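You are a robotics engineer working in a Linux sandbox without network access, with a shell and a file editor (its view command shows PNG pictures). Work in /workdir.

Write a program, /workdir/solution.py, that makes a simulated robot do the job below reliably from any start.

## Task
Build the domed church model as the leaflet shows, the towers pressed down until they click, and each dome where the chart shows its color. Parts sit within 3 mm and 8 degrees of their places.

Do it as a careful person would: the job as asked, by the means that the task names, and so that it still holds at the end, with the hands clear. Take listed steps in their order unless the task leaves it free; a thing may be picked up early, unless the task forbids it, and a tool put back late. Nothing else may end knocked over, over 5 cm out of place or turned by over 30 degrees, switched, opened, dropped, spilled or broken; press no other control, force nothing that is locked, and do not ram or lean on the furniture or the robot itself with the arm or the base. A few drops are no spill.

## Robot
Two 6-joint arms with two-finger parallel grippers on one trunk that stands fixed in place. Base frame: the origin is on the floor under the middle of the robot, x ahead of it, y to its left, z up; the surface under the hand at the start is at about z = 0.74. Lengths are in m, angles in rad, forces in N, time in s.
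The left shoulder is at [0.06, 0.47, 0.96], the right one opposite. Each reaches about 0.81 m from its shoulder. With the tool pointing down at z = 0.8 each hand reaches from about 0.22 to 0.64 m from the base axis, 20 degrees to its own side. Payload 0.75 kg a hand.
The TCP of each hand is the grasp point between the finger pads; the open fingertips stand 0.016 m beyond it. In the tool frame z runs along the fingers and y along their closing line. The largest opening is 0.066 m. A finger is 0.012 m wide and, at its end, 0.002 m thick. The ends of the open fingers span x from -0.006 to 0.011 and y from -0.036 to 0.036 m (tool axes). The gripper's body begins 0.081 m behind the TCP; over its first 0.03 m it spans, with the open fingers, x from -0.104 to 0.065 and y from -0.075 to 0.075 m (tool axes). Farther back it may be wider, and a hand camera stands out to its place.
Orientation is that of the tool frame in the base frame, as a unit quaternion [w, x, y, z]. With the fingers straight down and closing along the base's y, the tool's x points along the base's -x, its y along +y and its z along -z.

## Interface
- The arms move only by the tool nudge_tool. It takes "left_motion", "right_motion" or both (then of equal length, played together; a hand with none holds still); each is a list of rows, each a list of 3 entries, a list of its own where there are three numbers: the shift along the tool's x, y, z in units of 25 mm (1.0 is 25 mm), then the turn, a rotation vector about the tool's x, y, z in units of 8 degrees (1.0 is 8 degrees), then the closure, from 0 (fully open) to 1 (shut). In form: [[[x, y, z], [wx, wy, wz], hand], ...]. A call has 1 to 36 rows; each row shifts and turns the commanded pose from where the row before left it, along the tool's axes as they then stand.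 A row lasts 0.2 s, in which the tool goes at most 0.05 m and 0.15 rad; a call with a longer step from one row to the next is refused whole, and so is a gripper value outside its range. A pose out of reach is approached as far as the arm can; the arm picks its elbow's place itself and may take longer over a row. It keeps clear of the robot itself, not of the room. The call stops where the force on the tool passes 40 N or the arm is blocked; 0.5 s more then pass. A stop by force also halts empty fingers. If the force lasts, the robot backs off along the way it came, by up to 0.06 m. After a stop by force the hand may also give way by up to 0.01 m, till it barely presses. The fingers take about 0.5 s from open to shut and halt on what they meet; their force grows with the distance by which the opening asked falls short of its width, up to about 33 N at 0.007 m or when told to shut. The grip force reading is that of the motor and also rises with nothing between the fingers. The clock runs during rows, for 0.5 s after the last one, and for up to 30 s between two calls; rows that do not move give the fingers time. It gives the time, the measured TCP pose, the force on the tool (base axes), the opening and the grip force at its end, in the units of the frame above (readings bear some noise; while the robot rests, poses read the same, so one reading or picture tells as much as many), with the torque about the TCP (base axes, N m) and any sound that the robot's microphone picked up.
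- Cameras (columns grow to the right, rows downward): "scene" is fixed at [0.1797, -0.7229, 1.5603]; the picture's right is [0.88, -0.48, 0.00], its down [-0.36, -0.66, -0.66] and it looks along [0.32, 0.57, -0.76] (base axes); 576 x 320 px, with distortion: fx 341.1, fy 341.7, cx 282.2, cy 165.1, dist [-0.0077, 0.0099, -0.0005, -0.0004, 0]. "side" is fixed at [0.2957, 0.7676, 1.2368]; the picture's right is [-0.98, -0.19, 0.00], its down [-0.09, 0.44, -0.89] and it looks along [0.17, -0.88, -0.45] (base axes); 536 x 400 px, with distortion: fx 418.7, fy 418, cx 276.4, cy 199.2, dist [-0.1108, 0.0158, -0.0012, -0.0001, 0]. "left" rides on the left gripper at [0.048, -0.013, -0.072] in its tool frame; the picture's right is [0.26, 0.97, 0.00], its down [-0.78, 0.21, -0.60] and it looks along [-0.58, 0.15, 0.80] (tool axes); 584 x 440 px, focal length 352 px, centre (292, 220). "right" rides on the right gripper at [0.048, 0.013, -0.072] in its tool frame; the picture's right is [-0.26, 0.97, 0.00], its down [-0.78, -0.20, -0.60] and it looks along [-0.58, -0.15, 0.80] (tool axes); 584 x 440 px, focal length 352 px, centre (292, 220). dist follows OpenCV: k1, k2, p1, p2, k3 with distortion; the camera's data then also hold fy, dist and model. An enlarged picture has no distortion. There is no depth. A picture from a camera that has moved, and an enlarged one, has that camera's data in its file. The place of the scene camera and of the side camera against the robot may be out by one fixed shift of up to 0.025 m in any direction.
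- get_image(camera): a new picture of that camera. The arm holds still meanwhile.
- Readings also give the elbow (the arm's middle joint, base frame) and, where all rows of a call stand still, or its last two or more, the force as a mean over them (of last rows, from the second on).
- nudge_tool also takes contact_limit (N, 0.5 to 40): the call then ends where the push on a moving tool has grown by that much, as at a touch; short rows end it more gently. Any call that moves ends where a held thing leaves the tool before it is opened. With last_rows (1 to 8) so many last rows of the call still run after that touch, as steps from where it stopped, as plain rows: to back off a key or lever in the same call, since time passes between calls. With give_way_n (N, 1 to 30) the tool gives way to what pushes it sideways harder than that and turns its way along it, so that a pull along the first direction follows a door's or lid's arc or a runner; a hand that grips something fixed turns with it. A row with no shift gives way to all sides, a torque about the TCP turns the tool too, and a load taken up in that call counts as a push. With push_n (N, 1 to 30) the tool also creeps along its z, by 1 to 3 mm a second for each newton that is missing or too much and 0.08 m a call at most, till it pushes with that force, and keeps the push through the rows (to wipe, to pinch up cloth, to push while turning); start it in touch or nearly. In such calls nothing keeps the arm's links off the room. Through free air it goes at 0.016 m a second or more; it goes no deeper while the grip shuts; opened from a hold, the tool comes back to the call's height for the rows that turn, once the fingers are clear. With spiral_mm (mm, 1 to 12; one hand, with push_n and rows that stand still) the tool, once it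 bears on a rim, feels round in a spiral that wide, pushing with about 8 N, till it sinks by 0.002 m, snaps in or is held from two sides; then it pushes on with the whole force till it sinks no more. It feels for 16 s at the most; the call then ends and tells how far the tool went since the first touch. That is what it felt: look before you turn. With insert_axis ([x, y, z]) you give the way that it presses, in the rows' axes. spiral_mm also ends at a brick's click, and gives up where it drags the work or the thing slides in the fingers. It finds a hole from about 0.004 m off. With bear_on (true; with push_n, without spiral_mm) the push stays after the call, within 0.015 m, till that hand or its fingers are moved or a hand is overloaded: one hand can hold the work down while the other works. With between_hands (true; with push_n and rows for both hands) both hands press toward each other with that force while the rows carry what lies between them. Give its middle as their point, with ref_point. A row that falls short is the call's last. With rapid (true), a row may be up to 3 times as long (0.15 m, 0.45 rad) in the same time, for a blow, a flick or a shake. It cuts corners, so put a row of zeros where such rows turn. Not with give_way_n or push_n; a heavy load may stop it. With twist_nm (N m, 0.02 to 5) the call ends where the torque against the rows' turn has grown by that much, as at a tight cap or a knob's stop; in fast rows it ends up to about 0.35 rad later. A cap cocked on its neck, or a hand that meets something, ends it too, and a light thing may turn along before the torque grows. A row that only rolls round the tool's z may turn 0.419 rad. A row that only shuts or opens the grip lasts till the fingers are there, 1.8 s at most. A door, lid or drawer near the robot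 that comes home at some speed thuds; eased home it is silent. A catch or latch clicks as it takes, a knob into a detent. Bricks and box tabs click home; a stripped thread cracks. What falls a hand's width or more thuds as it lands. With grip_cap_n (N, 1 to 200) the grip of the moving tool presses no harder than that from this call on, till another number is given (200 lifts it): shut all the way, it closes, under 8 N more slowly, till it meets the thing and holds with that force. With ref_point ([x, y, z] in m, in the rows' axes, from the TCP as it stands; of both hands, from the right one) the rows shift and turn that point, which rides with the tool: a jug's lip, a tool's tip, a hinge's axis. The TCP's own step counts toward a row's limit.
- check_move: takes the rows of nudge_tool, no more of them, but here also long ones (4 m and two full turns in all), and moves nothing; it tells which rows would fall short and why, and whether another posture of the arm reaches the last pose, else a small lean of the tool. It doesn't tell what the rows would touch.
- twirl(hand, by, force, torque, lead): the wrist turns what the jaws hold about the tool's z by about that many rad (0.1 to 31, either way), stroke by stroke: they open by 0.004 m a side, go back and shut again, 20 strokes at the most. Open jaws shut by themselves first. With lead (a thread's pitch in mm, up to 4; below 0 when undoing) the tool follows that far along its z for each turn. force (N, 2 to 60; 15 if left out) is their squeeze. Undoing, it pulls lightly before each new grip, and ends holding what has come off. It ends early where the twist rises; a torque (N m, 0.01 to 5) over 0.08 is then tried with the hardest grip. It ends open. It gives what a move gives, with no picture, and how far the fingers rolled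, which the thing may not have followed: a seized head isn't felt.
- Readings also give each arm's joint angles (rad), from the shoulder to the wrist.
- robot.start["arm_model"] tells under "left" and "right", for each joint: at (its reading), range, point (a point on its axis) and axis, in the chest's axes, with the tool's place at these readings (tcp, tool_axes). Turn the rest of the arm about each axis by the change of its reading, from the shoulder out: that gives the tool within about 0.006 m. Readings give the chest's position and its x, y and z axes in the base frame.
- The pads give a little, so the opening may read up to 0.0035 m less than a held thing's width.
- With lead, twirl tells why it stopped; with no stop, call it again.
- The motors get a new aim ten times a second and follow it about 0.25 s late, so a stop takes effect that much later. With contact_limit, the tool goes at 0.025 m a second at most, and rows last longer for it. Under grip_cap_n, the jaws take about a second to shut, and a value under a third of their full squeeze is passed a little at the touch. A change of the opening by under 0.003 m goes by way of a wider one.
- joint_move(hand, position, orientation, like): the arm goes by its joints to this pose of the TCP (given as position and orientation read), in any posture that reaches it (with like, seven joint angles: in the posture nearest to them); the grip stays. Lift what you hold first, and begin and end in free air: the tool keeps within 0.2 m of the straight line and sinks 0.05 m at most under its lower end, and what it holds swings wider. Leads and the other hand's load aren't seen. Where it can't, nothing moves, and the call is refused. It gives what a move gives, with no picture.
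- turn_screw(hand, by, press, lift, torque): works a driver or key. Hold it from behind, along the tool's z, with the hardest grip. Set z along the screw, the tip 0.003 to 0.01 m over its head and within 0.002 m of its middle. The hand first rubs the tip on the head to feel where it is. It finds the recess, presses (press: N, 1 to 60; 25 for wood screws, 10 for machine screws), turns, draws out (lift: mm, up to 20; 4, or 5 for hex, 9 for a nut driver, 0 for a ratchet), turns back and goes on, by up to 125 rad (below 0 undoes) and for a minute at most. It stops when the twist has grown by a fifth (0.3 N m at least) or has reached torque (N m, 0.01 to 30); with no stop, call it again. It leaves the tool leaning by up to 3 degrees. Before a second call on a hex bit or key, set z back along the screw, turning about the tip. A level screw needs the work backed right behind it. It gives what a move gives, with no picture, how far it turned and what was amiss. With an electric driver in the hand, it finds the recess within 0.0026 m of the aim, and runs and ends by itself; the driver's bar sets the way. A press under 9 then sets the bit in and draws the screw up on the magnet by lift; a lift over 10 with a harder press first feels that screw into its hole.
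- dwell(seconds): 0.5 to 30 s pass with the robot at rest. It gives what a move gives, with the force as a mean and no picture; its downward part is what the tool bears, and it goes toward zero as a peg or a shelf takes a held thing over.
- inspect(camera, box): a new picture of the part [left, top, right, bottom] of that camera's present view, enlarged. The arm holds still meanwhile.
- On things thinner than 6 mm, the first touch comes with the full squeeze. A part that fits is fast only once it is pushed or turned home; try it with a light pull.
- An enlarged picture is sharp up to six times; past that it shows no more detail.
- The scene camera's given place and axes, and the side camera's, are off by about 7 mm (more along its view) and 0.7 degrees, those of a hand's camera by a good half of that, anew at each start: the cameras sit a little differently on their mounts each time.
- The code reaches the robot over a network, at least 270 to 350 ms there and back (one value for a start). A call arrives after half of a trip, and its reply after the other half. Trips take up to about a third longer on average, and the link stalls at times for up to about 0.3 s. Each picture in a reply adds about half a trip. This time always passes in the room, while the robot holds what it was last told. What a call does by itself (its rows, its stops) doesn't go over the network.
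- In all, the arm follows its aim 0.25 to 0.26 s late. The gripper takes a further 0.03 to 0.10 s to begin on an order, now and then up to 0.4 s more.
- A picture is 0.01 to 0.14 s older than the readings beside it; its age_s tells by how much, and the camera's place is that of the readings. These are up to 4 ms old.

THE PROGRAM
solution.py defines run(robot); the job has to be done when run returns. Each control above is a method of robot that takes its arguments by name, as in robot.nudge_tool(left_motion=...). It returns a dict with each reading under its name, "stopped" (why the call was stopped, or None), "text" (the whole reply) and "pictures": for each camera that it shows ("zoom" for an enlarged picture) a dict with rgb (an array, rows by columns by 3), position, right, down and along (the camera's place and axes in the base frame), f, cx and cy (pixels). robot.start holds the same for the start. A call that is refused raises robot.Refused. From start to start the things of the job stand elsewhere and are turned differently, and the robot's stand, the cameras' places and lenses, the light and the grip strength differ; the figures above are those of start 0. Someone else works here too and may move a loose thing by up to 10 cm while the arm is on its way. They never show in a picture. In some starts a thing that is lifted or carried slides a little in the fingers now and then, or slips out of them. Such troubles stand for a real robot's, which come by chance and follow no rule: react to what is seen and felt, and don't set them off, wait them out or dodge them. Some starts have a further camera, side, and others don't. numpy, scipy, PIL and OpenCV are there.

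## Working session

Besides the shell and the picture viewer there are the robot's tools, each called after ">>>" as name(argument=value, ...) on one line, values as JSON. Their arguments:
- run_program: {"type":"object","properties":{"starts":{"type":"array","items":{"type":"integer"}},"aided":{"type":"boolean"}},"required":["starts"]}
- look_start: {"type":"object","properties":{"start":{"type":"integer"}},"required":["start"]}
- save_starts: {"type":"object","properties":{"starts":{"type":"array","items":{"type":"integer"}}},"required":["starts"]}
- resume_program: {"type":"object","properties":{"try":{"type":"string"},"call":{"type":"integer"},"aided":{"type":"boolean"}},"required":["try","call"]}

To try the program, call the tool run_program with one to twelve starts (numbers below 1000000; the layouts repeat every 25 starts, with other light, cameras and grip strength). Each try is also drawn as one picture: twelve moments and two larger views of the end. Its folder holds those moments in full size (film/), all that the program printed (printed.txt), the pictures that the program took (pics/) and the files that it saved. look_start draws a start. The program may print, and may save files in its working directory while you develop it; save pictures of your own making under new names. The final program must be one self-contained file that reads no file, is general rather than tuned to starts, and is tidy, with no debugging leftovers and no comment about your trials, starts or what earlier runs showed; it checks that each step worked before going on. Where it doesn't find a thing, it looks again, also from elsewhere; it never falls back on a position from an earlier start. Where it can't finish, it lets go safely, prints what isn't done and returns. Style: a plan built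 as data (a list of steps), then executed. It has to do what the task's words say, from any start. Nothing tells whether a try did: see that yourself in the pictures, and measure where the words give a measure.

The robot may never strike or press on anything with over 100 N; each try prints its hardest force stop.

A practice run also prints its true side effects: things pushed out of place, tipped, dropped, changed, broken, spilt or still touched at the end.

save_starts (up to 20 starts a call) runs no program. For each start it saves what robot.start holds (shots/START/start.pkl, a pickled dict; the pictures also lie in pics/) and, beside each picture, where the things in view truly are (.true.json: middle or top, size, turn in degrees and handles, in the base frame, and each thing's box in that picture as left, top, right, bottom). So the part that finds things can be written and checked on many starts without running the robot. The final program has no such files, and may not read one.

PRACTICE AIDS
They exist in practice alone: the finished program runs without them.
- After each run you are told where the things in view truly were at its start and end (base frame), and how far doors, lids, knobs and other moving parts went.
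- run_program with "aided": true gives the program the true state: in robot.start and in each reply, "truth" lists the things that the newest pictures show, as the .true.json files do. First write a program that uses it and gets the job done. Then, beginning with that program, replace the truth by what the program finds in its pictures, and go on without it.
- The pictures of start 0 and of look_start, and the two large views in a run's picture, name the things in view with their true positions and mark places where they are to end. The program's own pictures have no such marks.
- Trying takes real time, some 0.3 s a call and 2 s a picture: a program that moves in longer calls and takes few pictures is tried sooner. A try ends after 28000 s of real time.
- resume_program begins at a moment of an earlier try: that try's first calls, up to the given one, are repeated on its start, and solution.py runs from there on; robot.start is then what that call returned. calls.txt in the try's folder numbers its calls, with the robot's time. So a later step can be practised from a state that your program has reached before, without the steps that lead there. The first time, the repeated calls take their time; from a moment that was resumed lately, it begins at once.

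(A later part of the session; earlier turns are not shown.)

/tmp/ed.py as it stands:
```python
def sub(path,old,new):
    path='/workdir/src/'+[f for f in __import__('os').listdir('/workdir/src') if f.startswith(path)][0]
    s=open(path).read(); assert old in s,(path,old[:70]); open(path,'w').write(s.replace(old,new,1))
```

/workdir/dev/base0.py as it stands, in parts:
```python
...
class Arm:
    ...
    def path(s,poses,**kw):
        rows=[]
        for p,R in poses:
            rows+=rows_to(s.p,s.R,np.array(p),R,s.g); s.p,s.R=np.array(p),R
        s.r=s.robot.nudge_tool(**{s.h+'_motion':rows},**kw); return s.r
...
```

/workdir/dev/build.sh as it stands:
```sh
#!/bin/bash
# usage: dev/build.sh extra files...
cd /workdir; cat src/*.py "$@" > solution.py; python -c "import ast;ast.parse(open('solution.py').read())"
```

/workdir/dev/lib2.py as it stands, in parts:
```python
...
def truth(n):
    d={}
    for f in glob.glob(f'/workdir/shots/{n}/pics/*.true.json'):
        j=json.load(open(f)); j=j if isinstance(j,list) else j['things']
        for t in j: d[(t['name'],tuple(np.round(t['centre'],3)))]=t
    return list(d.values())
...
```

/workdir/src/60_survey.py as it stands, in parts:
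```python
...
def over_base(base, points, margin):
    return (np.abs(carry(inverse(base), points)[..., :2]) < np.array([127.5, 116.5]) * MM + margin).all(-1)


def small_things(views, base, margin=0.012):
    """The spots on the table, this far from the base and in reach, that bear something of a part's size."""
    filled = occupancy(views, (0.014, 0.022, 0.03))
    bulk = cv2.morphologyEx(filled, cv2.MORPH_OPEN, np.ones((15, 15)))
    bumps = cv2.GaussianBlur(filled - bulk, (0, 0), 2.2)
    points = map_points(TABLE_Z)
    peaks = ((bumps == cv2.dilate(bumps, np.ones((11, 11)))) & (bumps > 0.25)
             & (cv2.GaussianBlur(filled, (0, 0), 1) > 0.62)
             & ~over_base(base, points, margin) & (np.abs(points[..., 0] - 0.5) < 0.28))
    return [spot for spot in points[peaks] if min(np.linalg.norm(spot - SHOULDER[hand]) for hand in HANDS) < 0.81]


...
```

```bash
cd /workdir; sleep 20; cat /tmp/p24.txt; python - <<'E'
exec(open('/tmp/ed.py').read())
sub('60',"& ~over_base(base, points, margin) & (np.abs(points[..., 0] - 0.5) < 0.28))","& ~over_base(base, points, margin) & (np.abs(points[..., :2] - (0.5, 0)) < (0.28, 0.7)).all(-1))")
E
python - <<'E'
import sys; sys.path.insert(0,'dev')
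exec(open('/workdir/dev/lib2.py').read())
ys=[]
for n in range(25):
    try: ys+= [t['centre'] for t in truth(n) if 'dome' in t['name'] or 'tower' in t['name'] or 'tree' in t['name'] or 'spire' in t['name']]
    except Exception as e: print(n,e)
ys=np.array(ys); print(ys.min(0),ys.max(0))
E
dev/build.sh dev/trace.py
```

```text
24 moves 28 78s short>T TIP l 50/0 gaps 27,29 c4.4; yello>T TIP r 45/0 gaps 9,38 c4.3; tent  r 15/0 gaps 5,5 c2.9
[ 0.268 -0.617  0.762] [0.712 0.465 0.773]
```

>>> run_program(starts=[9,13,18,20,24,10,12,21,0,4], aided=true)

```text
start 9: the program ran to its end; ended at 4245 s after 2133 calls; force stops 0; side effects: none; picture: runs/037_start9/film.png
truly, at the start (base frame, m): church model base middle [0.573, -0.011, 0.763], turned 177.0 degrees; small dome middle [0.364, -0.324, 0.766], turned -40.0 degrees; small dome middle [0.539, 0.313, 0.766], turned 156.0 degrees; small dome middle [0.638, -0.179, 0.766], turned -170.0 degrees; small dome middle [0.358, 0.053, 0.766], turned 44.0 degrees; large dome middle [0.435, 0.465, 0.77], turned 87.0 degrees; large dome middle [0.358, -0.223, 0.77], turned 37.0 degrees; large dome middle [0.321, 0.147, 0.77], turned -170.0 degrees; large dome middle [0.565, -0.369, 0.77], turned -25.0 degrees; tent spire middle [0.451, -0.27, 0.773], turned -143.0 degrees; top dome middle [0.698, -0.238, 0.763], turned 20.0 degrees; model tree middle [0.4, 0.317, 0.762], turned 160.0 degrees; short tower middle [0.379, 0.377, 0.767], turned 55.0 degrees; short tower middle [0.301, -0.112, 0.767], turned 75.0 degrees; short tower middle [0.694, 0.186, 0.767], turned 39.0 degrees; short tower middle [0.495, -0.173, 0.767], turned -47.0 degrees
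truly, at the end (base frame, m): church model base middle [0.574, -0.011, 0.763], turned 177.0 degrees; small dome middle [0.622, -0.093, 0.846], turned -6.0 degrees; small dome middle [0.482, -0.084, 0.846], turned 86.0 degrees; small dome middle [0.629, 0.047, 0.846], turned -154.0 degrees; small dome middle [0.49, 0.055, 0.846], turned 64.0 degrees; large dome middle [0.552, -0.089, 0.872], turned -11.0 degrees; large dome middle [0.626, -0.023, 0.872], turned 11.0 degrees; large dome middle [0.486, -0.015, 0.872], turned 157.0 degrees; large dome middle [0.56, 0.051, 0.872], turned 40.0 degrees; tent spire middle [0.556, -0.019, 0.892], turned -138.0 degrees; top dome middle [0.556, -0.018, 0.939], turned 49.0 degrees; model tree middle [0.683, 0.074, 0.776], turned 166.0 degrees; short tower middle [0.49, 0.055, 0.802], turned 42.0 degrees; short tower middle [0.482, -0.085, 0.802], turned 87.0 degrees; short tower middle [0.63, 0.047, 0.802], turned 41.0 degrees; short tower middle [0.621, -0.093, 0.802], turned -49.0 degrees
built; 20; pics; 232; real 3810s cpu 125s mem 313; 3153 TROUBLE the base is not where it was #158 scores [0.31, 0.32, 0.13] u ; 3406 TROUBLE the base is not where it was #178 scores [0.42, 0.35, 0.1] u [; 3641 TROUBLE the base is not where it was #198 scores [0.36, 0.31, 0.15] u ; 4108 TROUBLE the arm does not get where it is sent #225 scores [0.36, 0.42,; 4113 TROUBLE the arm does not get where it is sent #225 scores [0.36, 0.42,; 4118 TROUBLE the arm does not get where it is sent #225 scores [0.36, 0.42,; The model is built.

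start 13: the program ran to its end; ended at 2864 s after 1495 calls; force stops 0; side effects: none; picture: runs/037_start13/film.png
truly, at the start (base frame, m): church model base middle [0.467, -0.06, 0.763], turned -90.0 degrees; small dome middle [0.309, -0.159, 0.766], turned 54.0 degrees; small dome middle [0.297, 0.126, 0.766], turned -16.0 degrees; small dome middle [0.294, -0.093, 0.766], turned 15.0 degrees; small dome middle [0.31, -0.011, 0.766], turned -72.0 degrees; large dome middle [0.621, 0.153, 0.77], turned -120.0 degrees; large dome middle [0.281, -0.263, 0.77], turned -174.0 degrees; large dome middle [0.627, -0.025, 0.77], turned 46.0 degrees; large dome middle [0.36, -0.295, 0.77], turned -153.0 degrees; tent spire middle [0.448, -0.337, 0.773], turned 167.0 degrees; top dome middle [0.628, -0.166, 0.763], turned 6.0 degrees; model tree middle [0.387, 0.105, 0.762], turned 75.0 degrees; short tower middle [0.544, 0.377, 0.767], turned -22.0 degrees; short tower middle [0.603, -0.259, 0.767], turned -65.0 degrees; short tower middle [0.378, 0.21, 0.767], turned 101.0 degrees; short tower middle [0.426, -0.426, 0.767], turned -69.0 degrees
truly, at the end (base frame, m): church model base middle [0.467, -0.06, 0.763], turned -90.0 degrees; small dome middle [0.546, -0.007, 0.846], turned 59.0 degrees; small dome middle [0.546, -0.147, 0.846], turned -52.0 degrees; small dome middle [0.406, -0.008, 0.846], turned 8.0 degrees; small dome middle [0.406, -0.148, 0.846], turned -90.0 degrees; large dome middle [0.545, -0.078, 0.872], turned -180.0 degrees; large dome middle [0.475, -0.008, 0.872], turned 165.0 degrees; large dome middle [0.476, -0.147, 0.872], turned 55.0 degrees; large dome middle [0.406, -0.078, 0.872], turned -135.0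 degrees; tent spire middle [0.476, -0.078, 0.892], turned 180.0 degrees; top dome middle [0.476, -0.078, 0.939], turned -32.0 degrees; model tree middle [0.375, 0.044, 0.776], turned 82.0 degrees; short tower middle [0.406, -0.008, 0.802], turned -90.0 degrees; short tower middle [0.546, -0.148, 0.802], turned -46.0 degrees; short tower middle [0.546, -0.008, 0.802], turned 90.0 degrees; short tower middle [0.406, -0.148, 0.802], turned -45.0 degrees
built; 20; pics; 166; real 2700s cpu 121s mem 303; The model is built.

start 18: the program ran to its end; ended at 3358 s after 1753 calls; force stops 0; side effects: none; picture: runs/037_start18/film.png
truly, at the start (base frame, m): church model base middle [0.51, -0.021, 0.763], turned 176.0 degrees; small dome middle [0.601, -0.381, 0.766], turned -24.0 degrees; small dome middle [0.279, 0.218, 0.766], turned 98.0 degrees; small dome middle [0.298, -0.14, 0.766], turned -138.0 degrees; small dome middle [0.537, 0.316, 0.766], turned 8.0 degrees; large dome middle [0.301, 0.02, 0.77], turned -82.0 degrees; large dome middle [0.457, -0.237, 0.77], turned -95.0 degrees; large dome middle [0.583, 0.37, 0.77], turned -78.0 degrees; large dome middle [0.276, -0.204, 0.77], turned 175.0 degrees; tent spire middle [0.537, -0.421, 0.773], turned -60.0 degrees; top dome middle [0.475, -0.386, 0.763], turned -130.0 degrees; model tree middle [0.324, 0.277, 0.762], turned 27.0 degrees; short tower middle [0.417, 0.184, 0.767], turned 119.0 degrees; short tower middle [0.377, -0.213, 0.767], turned 0.0 degrees; short tower middle [0.298, 0.133, 0.767], turned 96.0 degrees; short tower middle [0.394, -0.315, 0.767], turned -124.0 degrees
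truly, at the end (base frame, m): church model base middle [0.511, -0.021, 0.763], turned 176.0 degrees; small dome middle [0.558, -0.103, 0.846], turned -3.0 degrees; small dome middle [0.418, -0.094, 0.846], turned 55.0 degrees; small dome middle [0.567, 0.037, 0.846], turned -103.0 degrees; small dome middle [0.428, 0.046, 0.846], turned -27.0 degrees; large dome middle [0.488, -0.098, 0.872], turned -113.0 degrees; large dome middle [0.562, -0.033, 0.872], turned -64.0 degrees; large dome middle [0.423, -0.023, 0.872], turned -121.0 degrees; large dome middle [0.497, 0.042, 0.872], turned 145.0 degrees; tent spire middle [0.493, -0.028, 0.892], turned -4.0 degrees; top dome middle [0.493, -0.028, 0.939], turned -112.0 degrees; model tree middle [0.621, 0.063, 0.776], turned 23.0 degrees; short tower middle [0.567, 0.037, 0.802], turned 86.0 degrees; short tower middle [0.558, -0.103, 0.802], turned -4.0 degrees; short tower middle [0.428, 0.046, 0.802], turned 87.0 degrees; short tower middle [0.418, -0.093, 0.802], turned -94.0 degrees
built; 20; pics; 212; real 3008s cpu 112s mem 309; 1886 TROUBLE the teal dome cannot be made out in the fingers #109 scores [0; 2834 TROUBLE the base is not where it was #167 scores [0.36, 0.36, 0.16] u ; The model is built.

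start 20: the program ran to its end; ended at 4613 s after 2544 calls; force stops 0; side effects: none; picture: runs/037_start20/film.png
truly, at the start (base frame, m): church model base middle [0.585, -0.098, 0.763], turned 91.0 degrees; small dome middle [0.439, -0.431, 0.766], turned -109.0 degrees; small dome middle [0.626, 0.249, 0.766], turned -134.0 degrees; small dome middle [0.4, -0.38, 0.766], turned -93.0 degrees; small dome middle [0.351, -0.013, 0.766], turned -17.0 degrees; large dome middle [0.576, 0.071, 0.77], turned -94.0 degrees; large dome middle [0.336, -0.143, 0.77], turned 162.0 degrees; large dome middle [0.425, 0.113, 0.77], turned -65.0 degrees; large dome middle [0.317, -0.442, 0.77], turned -145.0 degrees; tent spire middle [0.41, -0.324, 0.773], turned -77.0 degrees; top dome middle [0.677, -0.284, 0.763], turned -25.0 degrees; model tree middle [0.544, 0.13, 0.762], turned -7.0 degrees; short tower middle [0.401, -0.117, 0.767], turned 55.0 degrees; short tower middle [0.553, -0.366, 0.767], turned 103.0 degrees; short tower middle [0.42, 0.035, 0.767], turned -34.0 degrees; short tower middle [0.58, -0.434, 0.767], turned -53.0 degrees
truly, at the end (base frame, m): church model base middle [0.587, -0.098, 0.763], turned 91.0 degrees; small dome middle [0.509, -0.152, 0.846], turned -70.0 degrees; small dome middle [0.506, -0.012, 0.846], turned -156.0 degrees; small dome middle [0.649, -0.149, 0.846], turned -172.0 degrees; small dome middle [0.646, -0.009, 0.846], turned 24.0 degrees; large dome middle [0.508, -0.082, 0.872], turned -134.0 degrees; large dome middle [0.579, -0.151, 0.872], turned 156.0 degrees; large dome middle [0.576, -0.011, 0.872], turned -84.0 degrees; large dome middle [0.647, -0.079, 0.872], turned 178.0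 degrees; tent spire middle [0.578, -0.081, 0.892], turned -43.0 degrees; top dome middle [0.578, -0.081, 0.939], turned -1.0 degrees; model tree middle [0.68, -0.201, 0.776], turned -34.0 degrees; short tower middle [0.509, -0.152, 0.802], turned 46.0 degrees; short tower middle [0.506, -0.012, 0.802], turned 136.0 degrees; short tower middle [0.646, -0.009, 0.802], turned -134.0 degrees; short tower middle [0.649, -0.149, 0.802], turned -44.0 degrees
built; 20; pics; 264; real 4287s cpu 130s mem 305; 2580 TROUBLE the arm does not get where it is sent #132 scores [0.35, 0.18,; 3123 TROUBLE the orange dome does not go on to its peg #165 scores [0.26, 0; 4268 TROUBLE the base is not where it was #226 scores [0.35, 0.31, 0.14] u ; The model is built.

start 24: the program ran to its end; ended at 3182 s after 1387 calls; force stops 0; side effects: none; picture: runs/037_start24/film.png
truly, at the start (base frame, m): church model base middle [0.517, -0.061, 0.763], turned -90.0 degrees; small dome middle [0.705, -0.142, 0.766], turned 144.0 degrees; small dome middle [0.519, 0.387, 0.766], turned 125.0 degrees; small dome middle [0.47, -0.256, 0.766], turned -31.0 degrees; small dome middle [0.413, -0.226, 0.766], turned -33.0 degrees; large dome middle [0.449, 0.342, 0.77], turned 135.0 degrees; large dome middle [0.317, -0.083, 0.77], turned 76.0 degrees; large dome middle [0.49, 0.177, 0.77], turned 170.0 degrees; large dome middle [0.337, 0.006, 0.77], turned 55.0 degrees; tent spire middle [0.41, -0.291, 0.773], turned -128.0 degrees; top dome middle [0.551, -0.29, 0.763], turned -95.0 degrees; model tree middle [0.403, 0.174, 0.762], turned 174.0 degrees; short tower middle [0.341, 0.079, 0.767], turned 18.0 degrees; short tower middle [0.504, -0.364, 0.767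], turned -98.0 degrees; short tower middle [0.665, 0.049, 0.767], turned 2.0 degrees; short tower middle [0.527, -0.47, 0.767], turned -145.0 degrees
truly, at the end (base frame, m): church model base middle [0.517, -0.06, 0.763], turned -90.0 degrees; small dome middle [0.705, -0.142, 0.766], turned 144.0 degrees; small dome middle [0.519, 0.387, 0.766], turned 125.0 degrees; small dome middle [0.47, -0.256, 0.766], turned -31.0 degrees; small dome middle [0.413, -0.226, 0.766], turned -33.0 degrees; large dome middle [0.449, 0.342, 0.77], turned 135.0 degrees; large dome middle [0.317, -0.083, 0.77], turned 76.0 degrees; large dome middle [0.49, 0.177, 0.77], turned 170.0 degrees; large dome middle [0.337, 0.006, 0.77], turned 55.0 degrees; tent spire middle [0.41, -0.291, 0.773], turned -128.0 degrees; top dome middle [0.551, -0.29, 0.763], turned -95.0 degrees; model tree middle [0.403, 0.174, 0.762], turned 174.0 degrees; short tower middle [0.455, -0.008, 0.802], turned 0.0 degrees; short tower middle [0.595, -0.148, 0.802], turned -90.0 degrees; short tower middle [0.455, -0.148, 0.802], turned -90.0 degrees; short tower middle [0.595, -0.008, 0.802], turned -136.0 degrees
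built; 9; pics; 317; real 2664s cpu 162s mem 309; 1382 TROUBLE no grip gets the yellow dome to its place #76 scores [0.48, 0.; 1503 TROUBLE no grip gets the yellow dome to its place #92 scores [0.6, 0.5; 1614 TROUBLE no grip gets the yellow dome to its place #108 scores [0.61, 0; 1730 TROUBLE no grip gets the yellow dome to its place #124 scores [0.61, 0; 1849 TROUBLE no grip gets the yellow dome to its place #140 scores [0.59, 0; 1969 TROUBLE no grip gets the yellow dome to its place #156 scores [0.59, 0; Not done, or not seen to be: purple dome, pink dome, yellow dome, teal dome, orange dome, green dome

start 10: the program ran to its end; ended at 2860 s after 1442 calls; force stops 0; side effects: none; picture: runs/037_start10/film.png
truly, at the start (base frame, m): church model base middle [0.517, -0.111, 0.763], turned -90.0 degrees; small dome middle [0.698, -0.275, 0.766], turned 26.0 degrees; small dome middle [0.615, 0.072, 0.766], turned 47.0 degrees; small dome middle [0.489, -0.35, 0.766], turned -106.0 degrees; small dome middle [0.35, 0.099, 0.766], turned -65.0 degrees; large dome middle [0.485, 0.27, 0.77], turned -153.0 degrees; large dome middle [0.353, -0.331, 0.77], turned 128.0 degrees; large dome middle [0.351, 0.025, 0.77], turned 17.0 degrees; large dome middle [0.31, -0.068, 0.77], turned -94.0 degrees; tent spire middle [0.67, -0.11, 0.773], turned -47.0 degrees; top dome middle [0.419, -0.335, 0.763], turned 140.0 degrees; model tree middle [0.487, 0.33, 0.762], turned 161.0 degrees; short tower middle [0.405, 0.218, 0.767], turned -108.0 degrees; short tower middle [0.58, -0.325, 0.767], turned -154.0 degrees; short tower middle [0.407, 0.343, 0.767], turned 139.0 degrees; short tower middle [0.52, -0.289, 0.767], turned -46.0 degrees
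truly, at the end (base frame, m): church model base middle [0.517, -0.11, 0.763], turned -90.0 degrees; small dome middle [0.596, -0.058, 0.846], turned 30.0 degrees; small dome middle [0.596, -0.198, 0.846], turned -14.0 degrees; small dome middle [0.456, -0.058, 0.846], turned -85.0 degrees; small dome middle [0.456, -0.198, 0.846], turned -85.0 degrees; large dome middle [0.596, -0.128, 0.872], turned 145.0 degrees; large dome middle [0.525, -0.058, 0.872], turned 106.0 degrees; large dome middle [0.526, -0.198, 0.872], turned 2.0 degrees; large dome middle [0.456, -0.128, 0.872], turned -119.0 degrees; tent spire middle [0.526, -0.128, 0.892], turned -45.0 degrees; top dome middle [0.526, -0.128, 0.939], turned 150.0 degrees; model tree middle [0.426, -0.006, 0.776], turned 127.0 degrees; short tower middle [0.596, -0.058, 0.802], turned -136.0 degrees; short tower middle [0.596, -0.198, 0.802], turned -135.0 degrees; short tower middle [0.456, -0.058, 0.802], turned 45.0 degrees; short tower middle [0.456, -0.198, 0.802], turned -45.0 degrees
built; 20; pics; 168; real 2574s cpu 134s mem 309; The model is built.

start 12: the program ran to its end; ended at 3694 s after 1777 calls; force stops 0; side effects: church dome gold is still touched; picture: runs/037_start12/film.png
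truly, at the start (base frame, m): church model base middle [0.466, -0.108, 0.763], turned -84.0 degrees; small dome middle [0.28, -0.417, 0.766], turned -65.0 degrees; small dome middle [0.507, 0.192, 0.766], turned 6.0 degrees; small dome middle [0.343, -0.406, 0.766], turned -43.0 degrees; small dome middle [0.35, 0.222, 0.766], turned -161.0 degrees; large dome middle [0.521, 0.302, 0.77], turned 29.0 degrees; large dome middle [0.437, -0.45, 0.77], turned -21.0 degrees; large dome middle [0.503, 0.098, 0.77], turned -116.0 degrees; large dome middle [0.6, -0.407, 0.77], turned 78.0 degrees; tent spire middle [0.284, -0.205, 0.773], turned 33.0 degrees; top dome middle [0.309, -0.314, 0.763], turned -33.0 degrees; model tree middle [0.64, 0.141, 0.762], turned -47.0 degrees; short tower middle [0.332, 0.128, 0.767], turned -163.0 degrees; short tower middle [0.645, -0.034, 0.767], turned -165.0 degrees; short tower middle [0.44, 0.275, 0.767], turned -100.0 degrees; short tower middle [0.647, -0.135, 0.767], turned 160.0 degrees
truly, at the end (base frame, m): church model base middle [0.467, -0.108, 0.763], turned -84.0 degrees; small dome middle [0.539, -0.047, 0.846], turned 8.0 degrees; small dome middle [0.554, -0.186, 0.846], turned -32.0 degrees; small dome middle [0.4, -0.062, 0.846], turned -12.0 degrees; small dome middle [0.415, -0.202, 0.846], turned -173.0 degrees; large dome middle [0.547, -0.117, 0.872], turned -46.0 degrees; large dome middle [0.47, -0.055, 0.872], turned 20.0 degrees; large dome middle [0.485, -0.194, 0.872], turned -137.0 degrees; large dome middle [0.408, -0.132, 0.872], turned 75.0 degrees; tent spire middle [0.477, -0.124, 0.892], turned 6.0 degrees; top dome middle [0.423, -0.166, 0.93], turned -23.0 degrees; model tree middle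 [0.64, 0.141, 0.762], turned -47.0 degrees; short tower middle [0.4, -0.062, 0.802], turned -174.0 degrees; short tower middle [0.415, -0.202, 0.802], turned 96.0 degrees; short tower middle [0.554, -0.186, 0.802], turned -129.0 degrees; short tower middle [0.539, -0.047, 0.802], turned 141.0 degrees
built; 18; pics; 203; real 3250s cpu 131s mem 312;  565 TROUBLE the short tower is not where it was #37 scores [0.01, 0.02, 0.;  743 TROUBLE the arm does not get where it is sent #55 scores [0.44, 0.43, ;  750 TROUBLE the arm does not get where it is sent #55 scores [0.44, 0.43, ;  756 TROUBLE the arm does not get where it is sent #55 scores [0.44, 0.43, ;  763 TROUBLE the arm does not get where it is sent #55 scores [0.44, 0.43, ;  771 TROUBLE the arm does not get where it is sent #55 scores [0.44, 0.43, ; Not done, or not seen to be: tree, gold dome

start 21: the program ran to its end; ended at 3595 s after 1887 calls; force stops 0; side effects: none; picture: runs/037_start21/film.png
truly, at the start (base frame, m): church model base middle [0.517, -0.061, 0.763], turned -90.0 degrees; small dome middle [0.411, -0.367, 0.766], turned 124.0 degrees; small dome middle [0.582, 0.303, 0.766], turned -175.0 degrees; small dome middle [0.331, -0.279, 0.766], turned -26.0 degrees; small dome middle [0.533, 0.252, 0.766], turned 142.0 degrees; large dome middle [0.359, 0.201, 0.77], turned 180.0 degrees; large dome middle [0.687, -0.39, 0.77], turned 153.0 degrees; large dome middle [0.323, -0.179, 0.77], turned -49.0 degrees; large dome middle [0.622, -0.416, 0.77], turned 149.0 degrees; tent spire middle [0.538, -0.449, 0.773], turned -75.0 degrees; top dome middle [0.672, -0.231, 0.763], turned -73.0 degrees; model tree middle [0.669, 0.252, 0.762], turned -159.0 degrees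; short tower middle [0.34, -0.002, 0.767], turned 166.0 degrees; short tower middle [0.452, -0.274, 0.767], turned 164.0 degrees; short tower middle [0.502, 0.125, 0.767], turned -56.0 degrees; short tower middle [0.683, -0.139, 0.767], turned 52.0 degrees
truly, at the end (base frame, m): church model base middle [0.516, -0.061, 0.763], turned -90.0 degrees; small dome middle [0.595, -0.009, 0.846], turned 101.0 degrees; small dome middle [0.595, -0.149, 0.846], turned 102.0 degrees; small dome middle [0.455, -0.009, 0.846], turned -8.0 degrees; small dome middle [0.455, -0.149, 0.846], turned 61.0 degrees; large dome middle [0.594, -0.079, 0.872], turned 139.0 degrees; large dome middle [0.524, -0.009, 0.872], turned -156.0 degrees; large dome middle [0.525, -0.149, 0.872], turned -64.0 degrees; large dome middle [0.455, -0.079, 0.872], turned -161.0 degrees; tent spire middle [0.525, -0.079, 0.892], turned -45.0 degrees; top dome middle [0.525, -0.079, 0.939], turned -67.0 degrees; model tree middle [0.424, 0.043, 0.776], turned 172.0 degrees; short tower middle [0.455, -0.149, 0.802], turned 135.0 degrees; short tower middle [0.595, -0.149, 0.802], turned 135.0 degrees; short tower middle [0.455, -0.009, 0.802], turned -135.0 degrees; short tower middle [0.595, -0.009, 0.802], turned 45.0 degrees
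built; 20; pics; 211; real 3246s cpu 115s mem 309; 2219 TROUBLE the purple dome is not where it was #118 scores [0.31, 0.47, 0; The model is built.

start 0: the program ran to its end; ended at 2759 s after 1379 calls; force stops 0; side effects: none; picture: runs/037_start0/film.png
truly, at the start (base frame, m): church model base middle [0.461, -0.094, 0.763], turned -90.0 degrees; small dome middle [0.286, -0.046, 0.766], turned 122.0 degrees; small dome middle [0.639, 0.203, 0.766], turned 116.0 degrees; small dome middle [0.554, -0.365, 0.766], turned 155.0 degrees; small dome middle [0.295, -0.129, 0.766], turned 76.0 degrees; large dome middle [0.438, 0.321, 0.77], turned 10.0 degrees; large dome middle [0.645, -0.097, 0.77], turned 43.0 degrees; large dome middle [0.292, 0.085, 0.77], turned 83.0 degrees; large dome middle [0.429, -0.267, 0.77], turned 4.0 degrees; tent spire middle [0.331, -0.312, 0.773], turned -91.0 degrees; top dome middle [0.639, -0.266, 0.763], turned -56.0 degrees; model tree middle [0.37, 0.168, 0.762], turned 149.0 degrees; short tower middle [0.454, 0.15, 0.767], turned 17.0 degrees; short tower middle [0.27, -0.225, 0.767], turned 158.0 degrees; short tower middle [0.31, 0.008, 0.767], turned -88.0 degrees; short tower middle [0.509, -0.27, 0.767], turned 141.0 degrees
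truly, at the end (base frame, m): church model base middle [0.461, -0.094, 0.763], turned -90.0 degrees; small dome middle [0.539, -0.041, 0.846], turned 99.0 degrees; small dome middle [0.54, -0.181, 0.846], turned 46.0 degrees; small dome middle [0.399, -0.042, 0.846], turned -168.0 degrees; small dome middle [0.4, -0.182, 0.846], turned 52.0 degrees; large dome middle [0.54, -0.111, 0.872], turned -15.0 degrees; large dome middle [0.469, -0.042, 0.872], turned 44.0 degrees; large dome middle [0.47, -0.182, 0.872], turned 34.0 degrees; large dome middle [0.4, -0.112, 0.872], turned 100.0 degrees; tent spire middle [0.47, -0.112, 0.892], turned -90.0 degrees; top dome middle [0.469, -0.111, 0.939], turned -36.0 degrees; model tree middle [0.369, 0.009, 0.776], turned 143.0 degrees; short tower middle [0.399, -0.042, 0.802], turned 0.0 degrees; short tower middle [0.54, -0.181, 0.802], turned 135.0 degrees; short tower middle [0.4, -0.182, 0.802], turned -90.0 degrees; short tower middle [0.539, -0.041, 0.802], turned 135.0 degrees
built; 20; pics; 176; real 2507s cpu 125s mem 306; 2033 TROUBLE stopped in row 16 (right hand): the held thing left the tool; ; The model is built.

start 4: the program ran to its end; ended at 3417 s after 1741 calls; force stops 0; side effects: none; picture: runs/037_start4/film.png
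truly, at the start (base frame, m): church model base middle [0.516, 0.04, 0.763], turned -90.0 degrees; small dome middle [0.313, 0.073, 0.766], turned 40.0 degrees; small dome middle [0.56, 0.247, 0.766], turned 27.0 degrees; small dome middle [0.664, -0.231, 0.766], turned 11.0 degrees; small dome middle [0.329, 0.27, 0.766], turned -140.0 degrees; large dome middle [0.344, -0.012, 0.77], turned 116.0 degrees; large dome middle [0.363, -0.116, 0.77], turned -76.0 degrees; large dome middle [0.677, 0.224, 0.77], turned 89.0 degrees; large dome middle [0.516, -0.227, 0.77], turned -113.0 degrees; tent spire middle [0.595, -0.233, 0.773], turned 153.0 degrees; top dome middle [0.586, -0.177, 0.763], turned -118.0 degrees; model tree middle [0.335, 0.337, 0.762], turned 159.0 degrees; short tower middle [0.412, 0.238, 0.767], turned -71.0 degrees; short tower middle [0.359, -0.322, 0.767], turned -136.0 degrees; short tower middle [0.424, 0.315, 0.767], turned 24.0 degrees; short tower middle [0.488, -0.306, 0.767], turned 74.0 degrees
truly, at the end (base frame, m): church model base middle [0.517, 0.039, 0.763], turned -90.0 degrees; small dome middle [0.596, 0.091, 0.846], turned 45.0 degrees; small dome middle [0.596, -0.048, 0.846], turned -32.0 degrees; small dome middle [0.456, 0.091, 0.846], turned 44.0 degrees; small dome middle [0.456, -0.049, 0.846], turned 166.0 degrees; large dome middle [0.596, 0.022, 0.872], turned 90.0 degrees; large dome middle [0.526, 0.092, 0.872], turned -48.0 degrees; large dome middle [0.526, -0.049, 0.872], turned 54.0 degrees; large dome middle [0.456, 0.021, 0.872], turned -90.0 degrees; tent spire middle [0.526, 0.022, 0.892], turned -180.0 degrees; top dome middle [0.526, 0.022, 0.939], turned -112.0 degrees; model tree middle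 [0.425, 0.144, 0.776], turned 137.0 degrees; short tower middle [0.596, 0.092, 0.802], turned -90.0 degrees; short tower middle [0.456, -0.048, 0.802], turned -135.0 degrees; short tower middle [0.456, 0.092, 0.802], turned 45.0 degrees; short tower middle [0.596, -0.048, 0.802], turned 45.0 degrees
built; 20; pics; 194; real 3184s cpu 113s mem 309; 2093 TROUBLE the red dome does not go on to its peg #111 scores [0.3, 0.32,; The model is built.
```

```bash
cd /workdir; python dev/stat.py 037; for n in 9 18 20 12 21 0 4 24; do echo == $n; grep -E "TROUBLE|STOCK|RE-AIM|HEARD|NOT SIT" runs/037_start$n/trace.txt | cut -c1-210 | head -40; done
```

```text
short tries [(1, 26), (2, 7), (3, 3), (4, 2), (10, 2)] | picks [(0, 1), (1, 43), (2, 5), (3, 2)]
     mounted: s min 0.17 u max 0.65 xy max 0.7 z -0.3..1.7 (med 0.8) tilt med 1.1 max 2.2
tall tries [(1, 23), (2, 7), (3, 3), (4, 3), (5, 2), (7, 1), (11, 1)] | picks [(1, 48), (2, 5)]
     mounted: s min 0.28 u max 0.46 xy max 0.4 z -0.2..0.8 (med 0.3) tilt med 0.2 max 0.5
central tries [(1, 8), (2, 2)] | picks [(1, 14), (2, 2)]
     mounted: s min 0.28 u max 0.36 xy max 0.6 z -1.1..-0.8 (med -0.9) tilt med 0.2 max 0.4
small tries [(0, 1), (1, 24), (2, 4), (3, 5), (5, 2), (12, 1)] | picks [(0, 1), (1, 35), (2, 9), (3, 4)]
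     mounted: s min 0.14 u max 0.57 xy max 3.3 z -0.8..3.3 (med 0.6) tilt med 1.3 max 4.5
large tries [(0, 1), (1, 19), (2, 6), (3, 2), (5, 3), (6, 1), (7, 2), (9, 2), (11, 1), (14, 2)] | picks [(0, 1), (1, 45), (2, 3), (4, 2)]
     mounted: s min 0.10 u max 0.42 xy max 1.8 z -0.5..2.6 (med 1.1) tilt med 1.4 max 3.5
tent tries [(1, 6), (2, 3)] | picks [(1, 9), (2, 1)]
     mounted: s min 0.23 u max 0.40 xy max 0.5 z -0.5..0.1 (med -0.3) tilt med 0.5 max 0.9
gold tries [(0, 1), (1, 8)] | picks [(1, 7), (2, 1), (3, 1)]
     mounted: s min 0.19 u max 0.26 xy max 1.6 z -0.5..0.5 (med -0.2) tilt med 1.4 max 2.5
tree tries [(0, 4), (1, 4), (2, 2), (4, 2)] | picks [(1, 10), (2, 3)]
     mounted: s min 0.30 u max 0.21 xy max 1.6 z 1.9..2.7 (med 2.1) tilt med 1.2 max 1.7
== 9
  95 STOCK #15 base [566. -11.] 176 0 built 20 loose [] missing [] 3 clutter
3153 TROUBLE the base is not where it was #158 scores [0.31, 0.32, 0.13] u [0.10000000149011612] tool [671.  78. 842.] w31.1
3322 STOCK #175 base [567. -12.] 177 18 built 2 loose [] missing [] 4 clutter
3406 TROUBLE the base is not where it was #178 scores [0.42, 0.35, 0.1] u [0.07999999821186066] tool [673.  80. 839.] w30.8
3566 STOCK #195 base [567. -12.] 177 18 built 2 loose [] missing [] 4 clutter
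3641 TROUBLE the base is not where it was #198 scores [0.36, 0.31, 0.15] u [0.07999999821186066] tool [671.  77. 843.] w31.4
3829 STOCK #215 base [567. -11.] 177 18 built 2 loose [] missing [] 4 clutter
4108 TROUBLE the arm does not get where it is sent #225 scores [0.36, 0.42, 0.44] u [0.1599999964237213] tool [ 291.   65. 1025.] w45.8
4113 TROUBLE the arm does not get where it is sent #225 scores [0.36, 0.42, 0.44] u [0.1599999964237213] tool [ 291.   64. 1019.] w45.8
4118 TROUBLE the arm does not get where it is sent #225 scores [0.36, 0.42, 0.44] u [0.1599999964237213] tool [ 291.   65. 1020.] w45.8
4123 TROUBLE the arm does not get where it is sent #225 scores [0.36, 0.42, 0.44] u [0.1599999964237213] tool [ 291.   65. 1022.] w45.8
4131 TROUBLE the arm does not get where it is sent #225 scores [0.36, 0.42, 0.44] u [0.1599999964237213] tool [ 292.   63. 1023.] w45.8
4136 TROUBLE the arm does not get where it is sent #225 scores [0.36, 0.42, 0.44] u [0.1599999964237213] tool [ 293.   61. 1019.] w45.8
4141 TROUBLE the arm does not get where it is sent #225 scores [0.36, 0.42, 0.44] u [0.1599999964237213] tool [ 290.   64. 1017.] w45.8
4146 TROUBLE the arm does not get where it is sent #225 scores [0.36, 0.42, 0.44] u [0.1599999964237213] tool [ 292.   63. 1024.] w45.8
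4151 TROUBLE the arm does not get where it is sent #225 scores [0.36, 0.42, 0.44] u [0.1599999964237213] tool [ 289.   65. 1023.] w45.8
4156 TROUBLE the arm does not get where it is sent #225 scores [0.36, 0.42, 0.44] u [0.1599999964237213] tool [ 291.   62. 1023.] w45.8
4213 TROUBLE the arm does not get where it is sent #231 scores [0.36, 0.42, 0.44] u [0.1599999964237213] tool [ 516.  498. 1009.] w65.6
4228 TROUBLE the arm does not get where it is sent #231 scores [0.36, 0.42, 0.44] u [0.1599999964237213] tool [ 290.   65. 1020.] w65.6
4233 TROUBLE the arm does not get where it is sent #231 scores [0.36, 0.42, 0.44] u [0.1599999964237213] tool [ 290.   65. 1022.] w65.6
== 18
  95 STOCK #15 base [508. -19.] 176 0 built 20 loose [] missing [] 4 clutter
1886 TROUBLE the teal dome cannot be made out in the fingers #109 scores [0.09, 0.48, 0.07] u [0.12999999523162842] tool [418. -92. 877.] w27.1
2036 STOCK #126 base [508. -20.] 176 12 built 8 loose [] missing [] 4 clutter
2834 TROUBLE the base is not where it was #167 scores [0.36, 0.36, 0.16] u [0.14000000059604645] tool [615.  70. 842.] w30.3
2989 STOCK #184 base [509. -20.] 176 18 built 2 loose [] missing [] 5 clutter shor:0.60/5
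3344 STOCK #211 base [508. -20.] 176 20 built 0 loose [] missing [] 5 clutter shor:0.52/5
== 20
  87 STOCK #15 base [585. -96.] 91 0 built 20 loose [] missing [] 5 clutter
2578     RE-AIM (-20.9 21.9 6.3|5.9 -8.3 2.0)
2579     RE-AIM (-21.3 22.3 7.9|6.1 -8.1 2.3)
2580 TROUBLE the arm does not get where it is sent #132 scores [0.35, 0.18, 0.17] u [0.2800000011920929] tool [ 199. -504.  913.] w49.8
2580     RE-AIM (-21.0 21.8 7.6|6.1 -8.1 2.3)
2693 STOCK #148 base [585. -96.] 92 14 built 6 loose [] missing [] 3 clutter pink:0.60/5
3123 TROUBLE the orange dome does not go on to its peg #165 scores [0.26, 0.29, 0.26] u [0.25999999046325684] tool [648. -76. 891.] w34.9
3308 STOCK #182 base [585. -96.] 91 14 built 6 loose [] missing [] 6 clutter
4268 TROUBLE the base is not where it was #226 scores [0.35, 0.31, 0.14] u [0.029999999329447746] tool [ 674. -203.  778.] w45.6
4393 STOCK #242 base [586. -96.] 92 19 built 1 loose [] missing [] 4 clutter pink:0.64/5
4600 STOCK #263 base [586. -95.] 92 20 built 0 loose [] missing [] 5 clutter shor:0.55/5 pink:0.48/5 gold:0.00/0
== 12
  95 STOCK #15 base [ 465. -107.] -84 0 built 20 loose [] missing [] 5 clutter
 565 TROUBLE the short tower is not where it was #37 scores [0.01, 0.02, 0.01] u [0.2800000011920929] tool [610. -57. 842.] w20.7
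 695 STOCK #53 base [ 465. -107.] -84 3 built 17 loose [] missing [] 5 clutter GONE shor:0.94/5
 743 TROUBLE the arm does not get where it is sent #55 scores [0.44, 0.43, 0.43] u [0.23000000417232513] tool [ 617. -139.  879.] w5.1
 750 TROUBLE the arm does not get where it is sent #55 scores [0.44, 0.43, 0.43] u [0.23000000417232513] tool [ 600. -152.  878.] w5.1
 756 TROUBLE the arm does not get where it is sent #55 scores [0.44, 0.43, 0.43] u [0.23000000417232513] tool [ 584. -160.  878.] w5.1
 763 TROUBLE the arm does not get where it is sent #55 scores [0.44, 0.43, 0.43] u [0.23000000417232513] tool [ 569. -169.  886.] w5.3
 771 TROUBLE the arm does not get where it is sent #55 scores [0.44, 0.43, 0.43] u [0.23000000417232513] tool [ 552. -178.  887.] w5.8
 778 TROUBLE the arm does not get where it is sent #55 scores [0.44, 0.43, 0.43] u [0.23000000417232513] tool [ 526. -189.  885.] w5.7
 785 TROUBLE the arm does not get where it is sent #55 scores [0.44, 0.43, 0.43] u [0.23000000417232513] tool [ 505. -201.  889.] w5.7
 792 TROUBLE the arm does not get where it is sent #55 scores [0.44, 0.43, 0.43] u [0.23000000417232513] tool [ 487. -211.  901.] w5.7
 996 STOCK #72 base [ 465. -107.] -84 3 built 17 loose [('short tower', [395.0, 77.0, 754.0], -108)] missing [] 5 clutter GONE shor:1.11/5
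2334 TROUBLE the arm does not get where it is sent #131 scores [0.52, 0.47, 0.35] u [0.14000000059604645] tool [ 534. -194.  871.] w42.0
2341 TROUBLE the arm does not get where it is sent #131 scores [0.52, 0.47, 0.35] u [0.14000000059604645] tool [ 509. -209.  886.] w42.0
2350 TROUBLE the arm does not get where it is sent #131 scores [0.52, 0.47, 0.35] u [0.14000000059604645] tool [ 483. -224.  903.] w42.0
2358 TROUBLE the arm does not get where it is sent #131 scores [0.52, 0.47, 0.35] u [0.14000000059604645] tool [ 472. -228.  909.] w42.0
2488 STOCK #147 base [ 465. -107.] -84 11 built 9 loose [] missing [] 4 clutter
3652 TROUBLE the arm does not get where it is sent #202 scores [0.38, 0.66, 0.28] u [0.1599999964237213] tool [ 458. -138.  953.] w21.0
3660 TROUBLE the arm does not get where it is sent #202 scores [0.38, 0.66, 0.28] u [0.1599999964237213] tool [ 434. -156.  949.] w21.0
3668 TROUBLE the arm does not get where it is sent #202 scores [0.38, 0.66, 0.28] u [0.1599999964237213] tool [ 426. -163.  952.] w21.0
3677 TROUBLE the arm does not get where it is sent #202 scores [0.38, 0.66, 0.28] u [0.1599999964237213] tool [ 426. -162.  950.] w21.0
3685 TROUBLE the arm does not get where it is sent #202 scores [0.38, 0.66, 0.28] u [0.1599999964237213] tool [ 426. -162.  943.] w21.0
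3694 TROUBLE the arm does not get where it is sent #202 scores [0.38, 0.66, 0.28] u [0.1599999964237213] tool [ 426. -161.  935.] w21.0
== 21
  92 STOCK #15 base [514. -67.] -91 0 built 20 loose [] missing [] 4 clutter
2219 TROUBLE the purple dome is not where it was #118 scores [0.31, 0.47, 0.0] u [0.07999999821186066] tool [ 324. -282.  786.] w42.2
2335 STOCK #134 base [513. -68.] -91 11 built 9 loose [] missing [] 4 clutter GONE purp:1.03/5
3581 STOCK #210 base [514. -68.] -91 20 built 0 loose [] missing [] 4 clutter shor:0.52/5
== 0
  91 STOCK #15 base [459. -96.] -90 0 built 20 loose [] missing [] 3 clutter
2033     RE-AIM (-39.8 -102.0 5.9|1.2 0.2 0.4)
2033 TROUBLE stopped in row 16 (right hand): the held thing left the tool; the commanded pose is now th #115 scores [0.45, 0.35, 0.3] u [0.20000000298023224] tool [287.  74. 909.] w0.1
2157 STOCK #131 base [459. -96.] -90 15 built 5 loose [] missing [] 4 clutter
2745 STOCK #175 base [459. -96.] -90 20 built 0 loose [] missing [] 4 clutter shor:0.46/5
== 4
  95 STOCK #15 base [517.  33.] -91 0 built 20 loose [] missing [] 4 clutter
2093 TROUBLE the red dome does not go on to its peg #111 scores [0.3, 0.32, 0.28] u [0.30000001192092896] tool [593.  17. 893.] w34.9
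2271 STOCK #128 base [517.  33.] -91 13 built 7 loose [] missing [] 4 clutter
3403 STOCK #193 base [517.  33.] -91 20 built 0 loose [] missing [] 4 clutter
== 24
  89 STOCK #15 base [520. -63.] -90 0 built 20 loose [] missing [] 4 clutter
1382 TROUBLE no grip gets the yellow dome to its place #76 scores [0.48, 0.39, 0.46] u [0.10999999940395355] tool [528. -82. 900.] w54.8
1503 STOCK #92 base [520. -63.] -90 9 built 11 loose [] missing [] 4 clutter
1503 TROUBLE no grip gets the yellow dome to its place #92 scores [0.6, 0.55, 0.52] u [0.1899999976158142] tool [ 301.  -49. 1049.] w66.0
1614 STOCK #108 base [521. -63.] -90 9 built 11 loose [] missing [] 4 clutter
1614 TROUBLE no grip gets the yellow dome to its place #108 scores [0.61, 0.54, 0.54] u [0.1899999976158142] tool [ 300.  -48. 1050.] w66.0
1730 STOCK #124 base [520. -63.] -90 9 built 11 loose [] missing [] 5 clutter
1730 TROUBLE no grip gets the yellow dome to its place #124 scores [0.61, 0.55, 0.55] u [0.20000000298023224] tool [ 299.  -49. 1048.] w66.0
1849 STOCK #140 base [520. -63.] -90 9 built 11 loose [] missing [] 4 clutter
1849 TROUBLE no grip gets the yellow dome to its place #140 scores [0.59, 0.55, 0.54] u [0.1899999976158142] tool [ 300.  -49. 1048.] w66.0
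1969 STOCK #156 base [520. -63.] -90 9 built 11 loose [] missing [] 4 clutter
1969 TROUBLE no grip gets the yellow dome to its place #156 scores [0.59, 0.54, 0.52] u [0.18000000715255737] tool [ 300.  -49. 1048.] w66.0
2089 STOCK #172 base [520. -63.] -90 9 built 11 loose [] missing [] 4 clutter
2089 TROUBLE no grip gets the yellow dome to its place #172 scores [0.61, 0.54, 0.54] u [0.1899999976158142] tool [ 301.  -49. 1050.] w66.0
2205 STOCK #188 base [521. -63.] -90 9 built 11 loose [] missing [] 4 clutter
2205 TROUBLE no grip gets the yellow dome to its place #188 scores [0.61, 0.55, 0.54] u [0.18000000715255737] tool [ 299.  -48. 1050.] w66.0
2328 STOCK #204 base [520. -63.] -90 9 built 11 loose [] missing [] 4 clutter
2328 TROUBLE no grip gets the yellow dome to its place #204 scores [0.61, 0.54, 0.54] u [0.18000000715255737] tool [ 301.  -49. 1050.] w66.0
2449 STOCK #220 base [520. -63.] -90 9 built 11 loose [] missing [] 4 clutter
2449 TROUBLE no grip gets the yellow dome to its place #220 scores [0.6, 0.55, 0.53] u [0.20000000298023224] tool [ 300.  -49. 1049.] w66.0
2573 STOCK #236 base [520. -63.] -90 9 built 11 loose [] missing [] 5 clutter
2573 TROUBLE no grip gets the yellow dome to its place #236 scores [0.6, 0.56, 0.52] u [0.1899999976158142] tool [ 299.  -49. 1049.] w66.0
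2694 STOCK #252 base [520. -63.] -90 9 built 11 loose [] missing [] 5 clutter
2694 TROUBLE no grip gets the yellow dome to its place #252 scores [0.6, 0.54, 0.55] u [0.1899999976158142] tool [ 299.  -49. 1050.] w66.0
2808 STOCK #268 base [521. -63.] -90 9 built 11 loose [] missing [] 4 clutter
2808 TROUBLE no grip gets the yellow dome to its place #268 scores [0.59, 0.56, 0.53] u [0.1899999976158142] tool [ 299.  -49. 1050.] w66.0
2926 STOCK #284 base [521. -63.] -90 9 built 11 loose [] missing [] 4 clutter
2926 TROUBLE no grip gets the yellow dome to its place #284 scores [0.6, 0.53, 0.54] u [0.18000000715255737] tool [ 299.  -50. 1047.] w66.0
3045 STOCK #300 base [521. -63.] -90 9 built 11 loose [] missing [] 4 clutter
3045 TROUBLE no grip gets the yellow dome to its place #300 scores [0.6, 0.54, 0.54] u [0.1599999964237213] tool [ 298.  -50. 1051.] w66.0
3165 STOCK #316 base [520. -63.] -90 9 built 11 loose [] missing [] 4 clutter
3165 TROUBLE no grip gets the yellow dome to its place #316 scores [0.6, 0.54, 0.54] u [0.18000000715255737] tool [ 301.  -49. 1049.] w66.0
```

```bash
cd /workdir; sed -n '/^ 69[0-9] STOCK/,/^ 99[0-9] STOCK/p' runs/037_start12/trace.txt | cut -c1-200; head -5 runs/037_start12/calls.txt | cut -c1-300; ls runs/037_start12
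```

```text
 695 STOCK #53 base [ 465. -107.] -84 3 built 17 loose [] missing [] 5 clutter GONE shor:0.94/5
 695 PICK short tower  [ 653. -120.] right TIP lean 30/0 (30/0) cost 3.5
 712   #54 part (-2.5 -0.7 -0.0|0.3 -0.2 0.1) s0.56 u0.17
 719   #55 part (0.1 -0.1 -0.2|0.1 -0.2 -0.0) s0.44 u0.23
 729     descend n8 land r-0.1 t1.3 | end r-0.2 t1.4 z1.1 | free 1.0 F0.0 snap
 733     w5.1
 735 SET DOWN [ 300. -130.] 
 743 TROUBLE the arm does not get where it is sent #55 scores [0.44, 0.43, 0.43] u [0.23000000417232513] tool [ 617. -139.  879.] w5.1
Setback: the arm does not get where it is sent
 750 TROUBLE the arm does not get where it is sent #55 scores [0.44, 0.43, 0.43] u [0.23000000417232513] tool [ 600. -152.  878.] w5.1
Setback: the arm does not get where it is sent
 756 TROUBLE the arm does not get where it is sent #55 scores [0.44, 0.43, 0.43] u [0.23000000417232513] tool [ 584. -160.  878.] w5.1
Setback: the arm does not get where it is sent
 763 TROUBLE the arm does not get where it is sent #55 scores [0.44, 0.43, 0.43] u [0.23000000417232513] tool [ 569. -169.  886.] w5.3
Setback: the arm does not get where it is sent
 771 TROUBLE the arm does not get where it is sent #55 scores [0.44, 0.43, 0.43] u [0.23000000417232513] tool [ 552. -178.  887.] w5.8
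Setback: the arm does not get where it is sent
 778 TROUBLE the arm does not get where it is sent #55 scores [0.44, 0.43, 0.43] u [0.23000000417232513] tool [ 526. -189.  885.] w5.7
Setback: the arm does not get where it is sent
 785 TROUBLE the arm does not get where it is sent #55 scores [0.44, 0.43, 0.43] u [0.23000000417232513] tool [ 505. -201.  889.] w5.7
Setback: the arm does not get where it is sent
 792 TROUBLE the arm does not get where it is sent #55 scores [0.44, 0.43, 0.43] u [0.23000000417232513] tool [ 487. -211.  901.] w5.7
Setback: the arm does not get where it is sent
 800 SET DOWN [340.  60.] 
 823   #56 load [0. 0. 0.] tilt [0. 0. 0.] s0.00 w5.7
 866     descend n29 land r-1.9 t0.1 | end r4.3 t0.0 z-20.5 | free 1.3 F3.2 snap
 996 STOCK #72 base [ 465. -107.] -84 3 built 17 loose [('short tower', [395.0, 77.0, 754.0], -108)] missing [] 5 clutter GONE shor:1.11/5
1 2.8 s nudge_tool
2 9.5 s nudge_tool
3 13.7 s nudge_tool
4 14.1 s get_image
5 19.8 s nudge_tool
calls.txt
film
film.png
log.pkl
pics
printed.txt
solution.py
trace.txt
```

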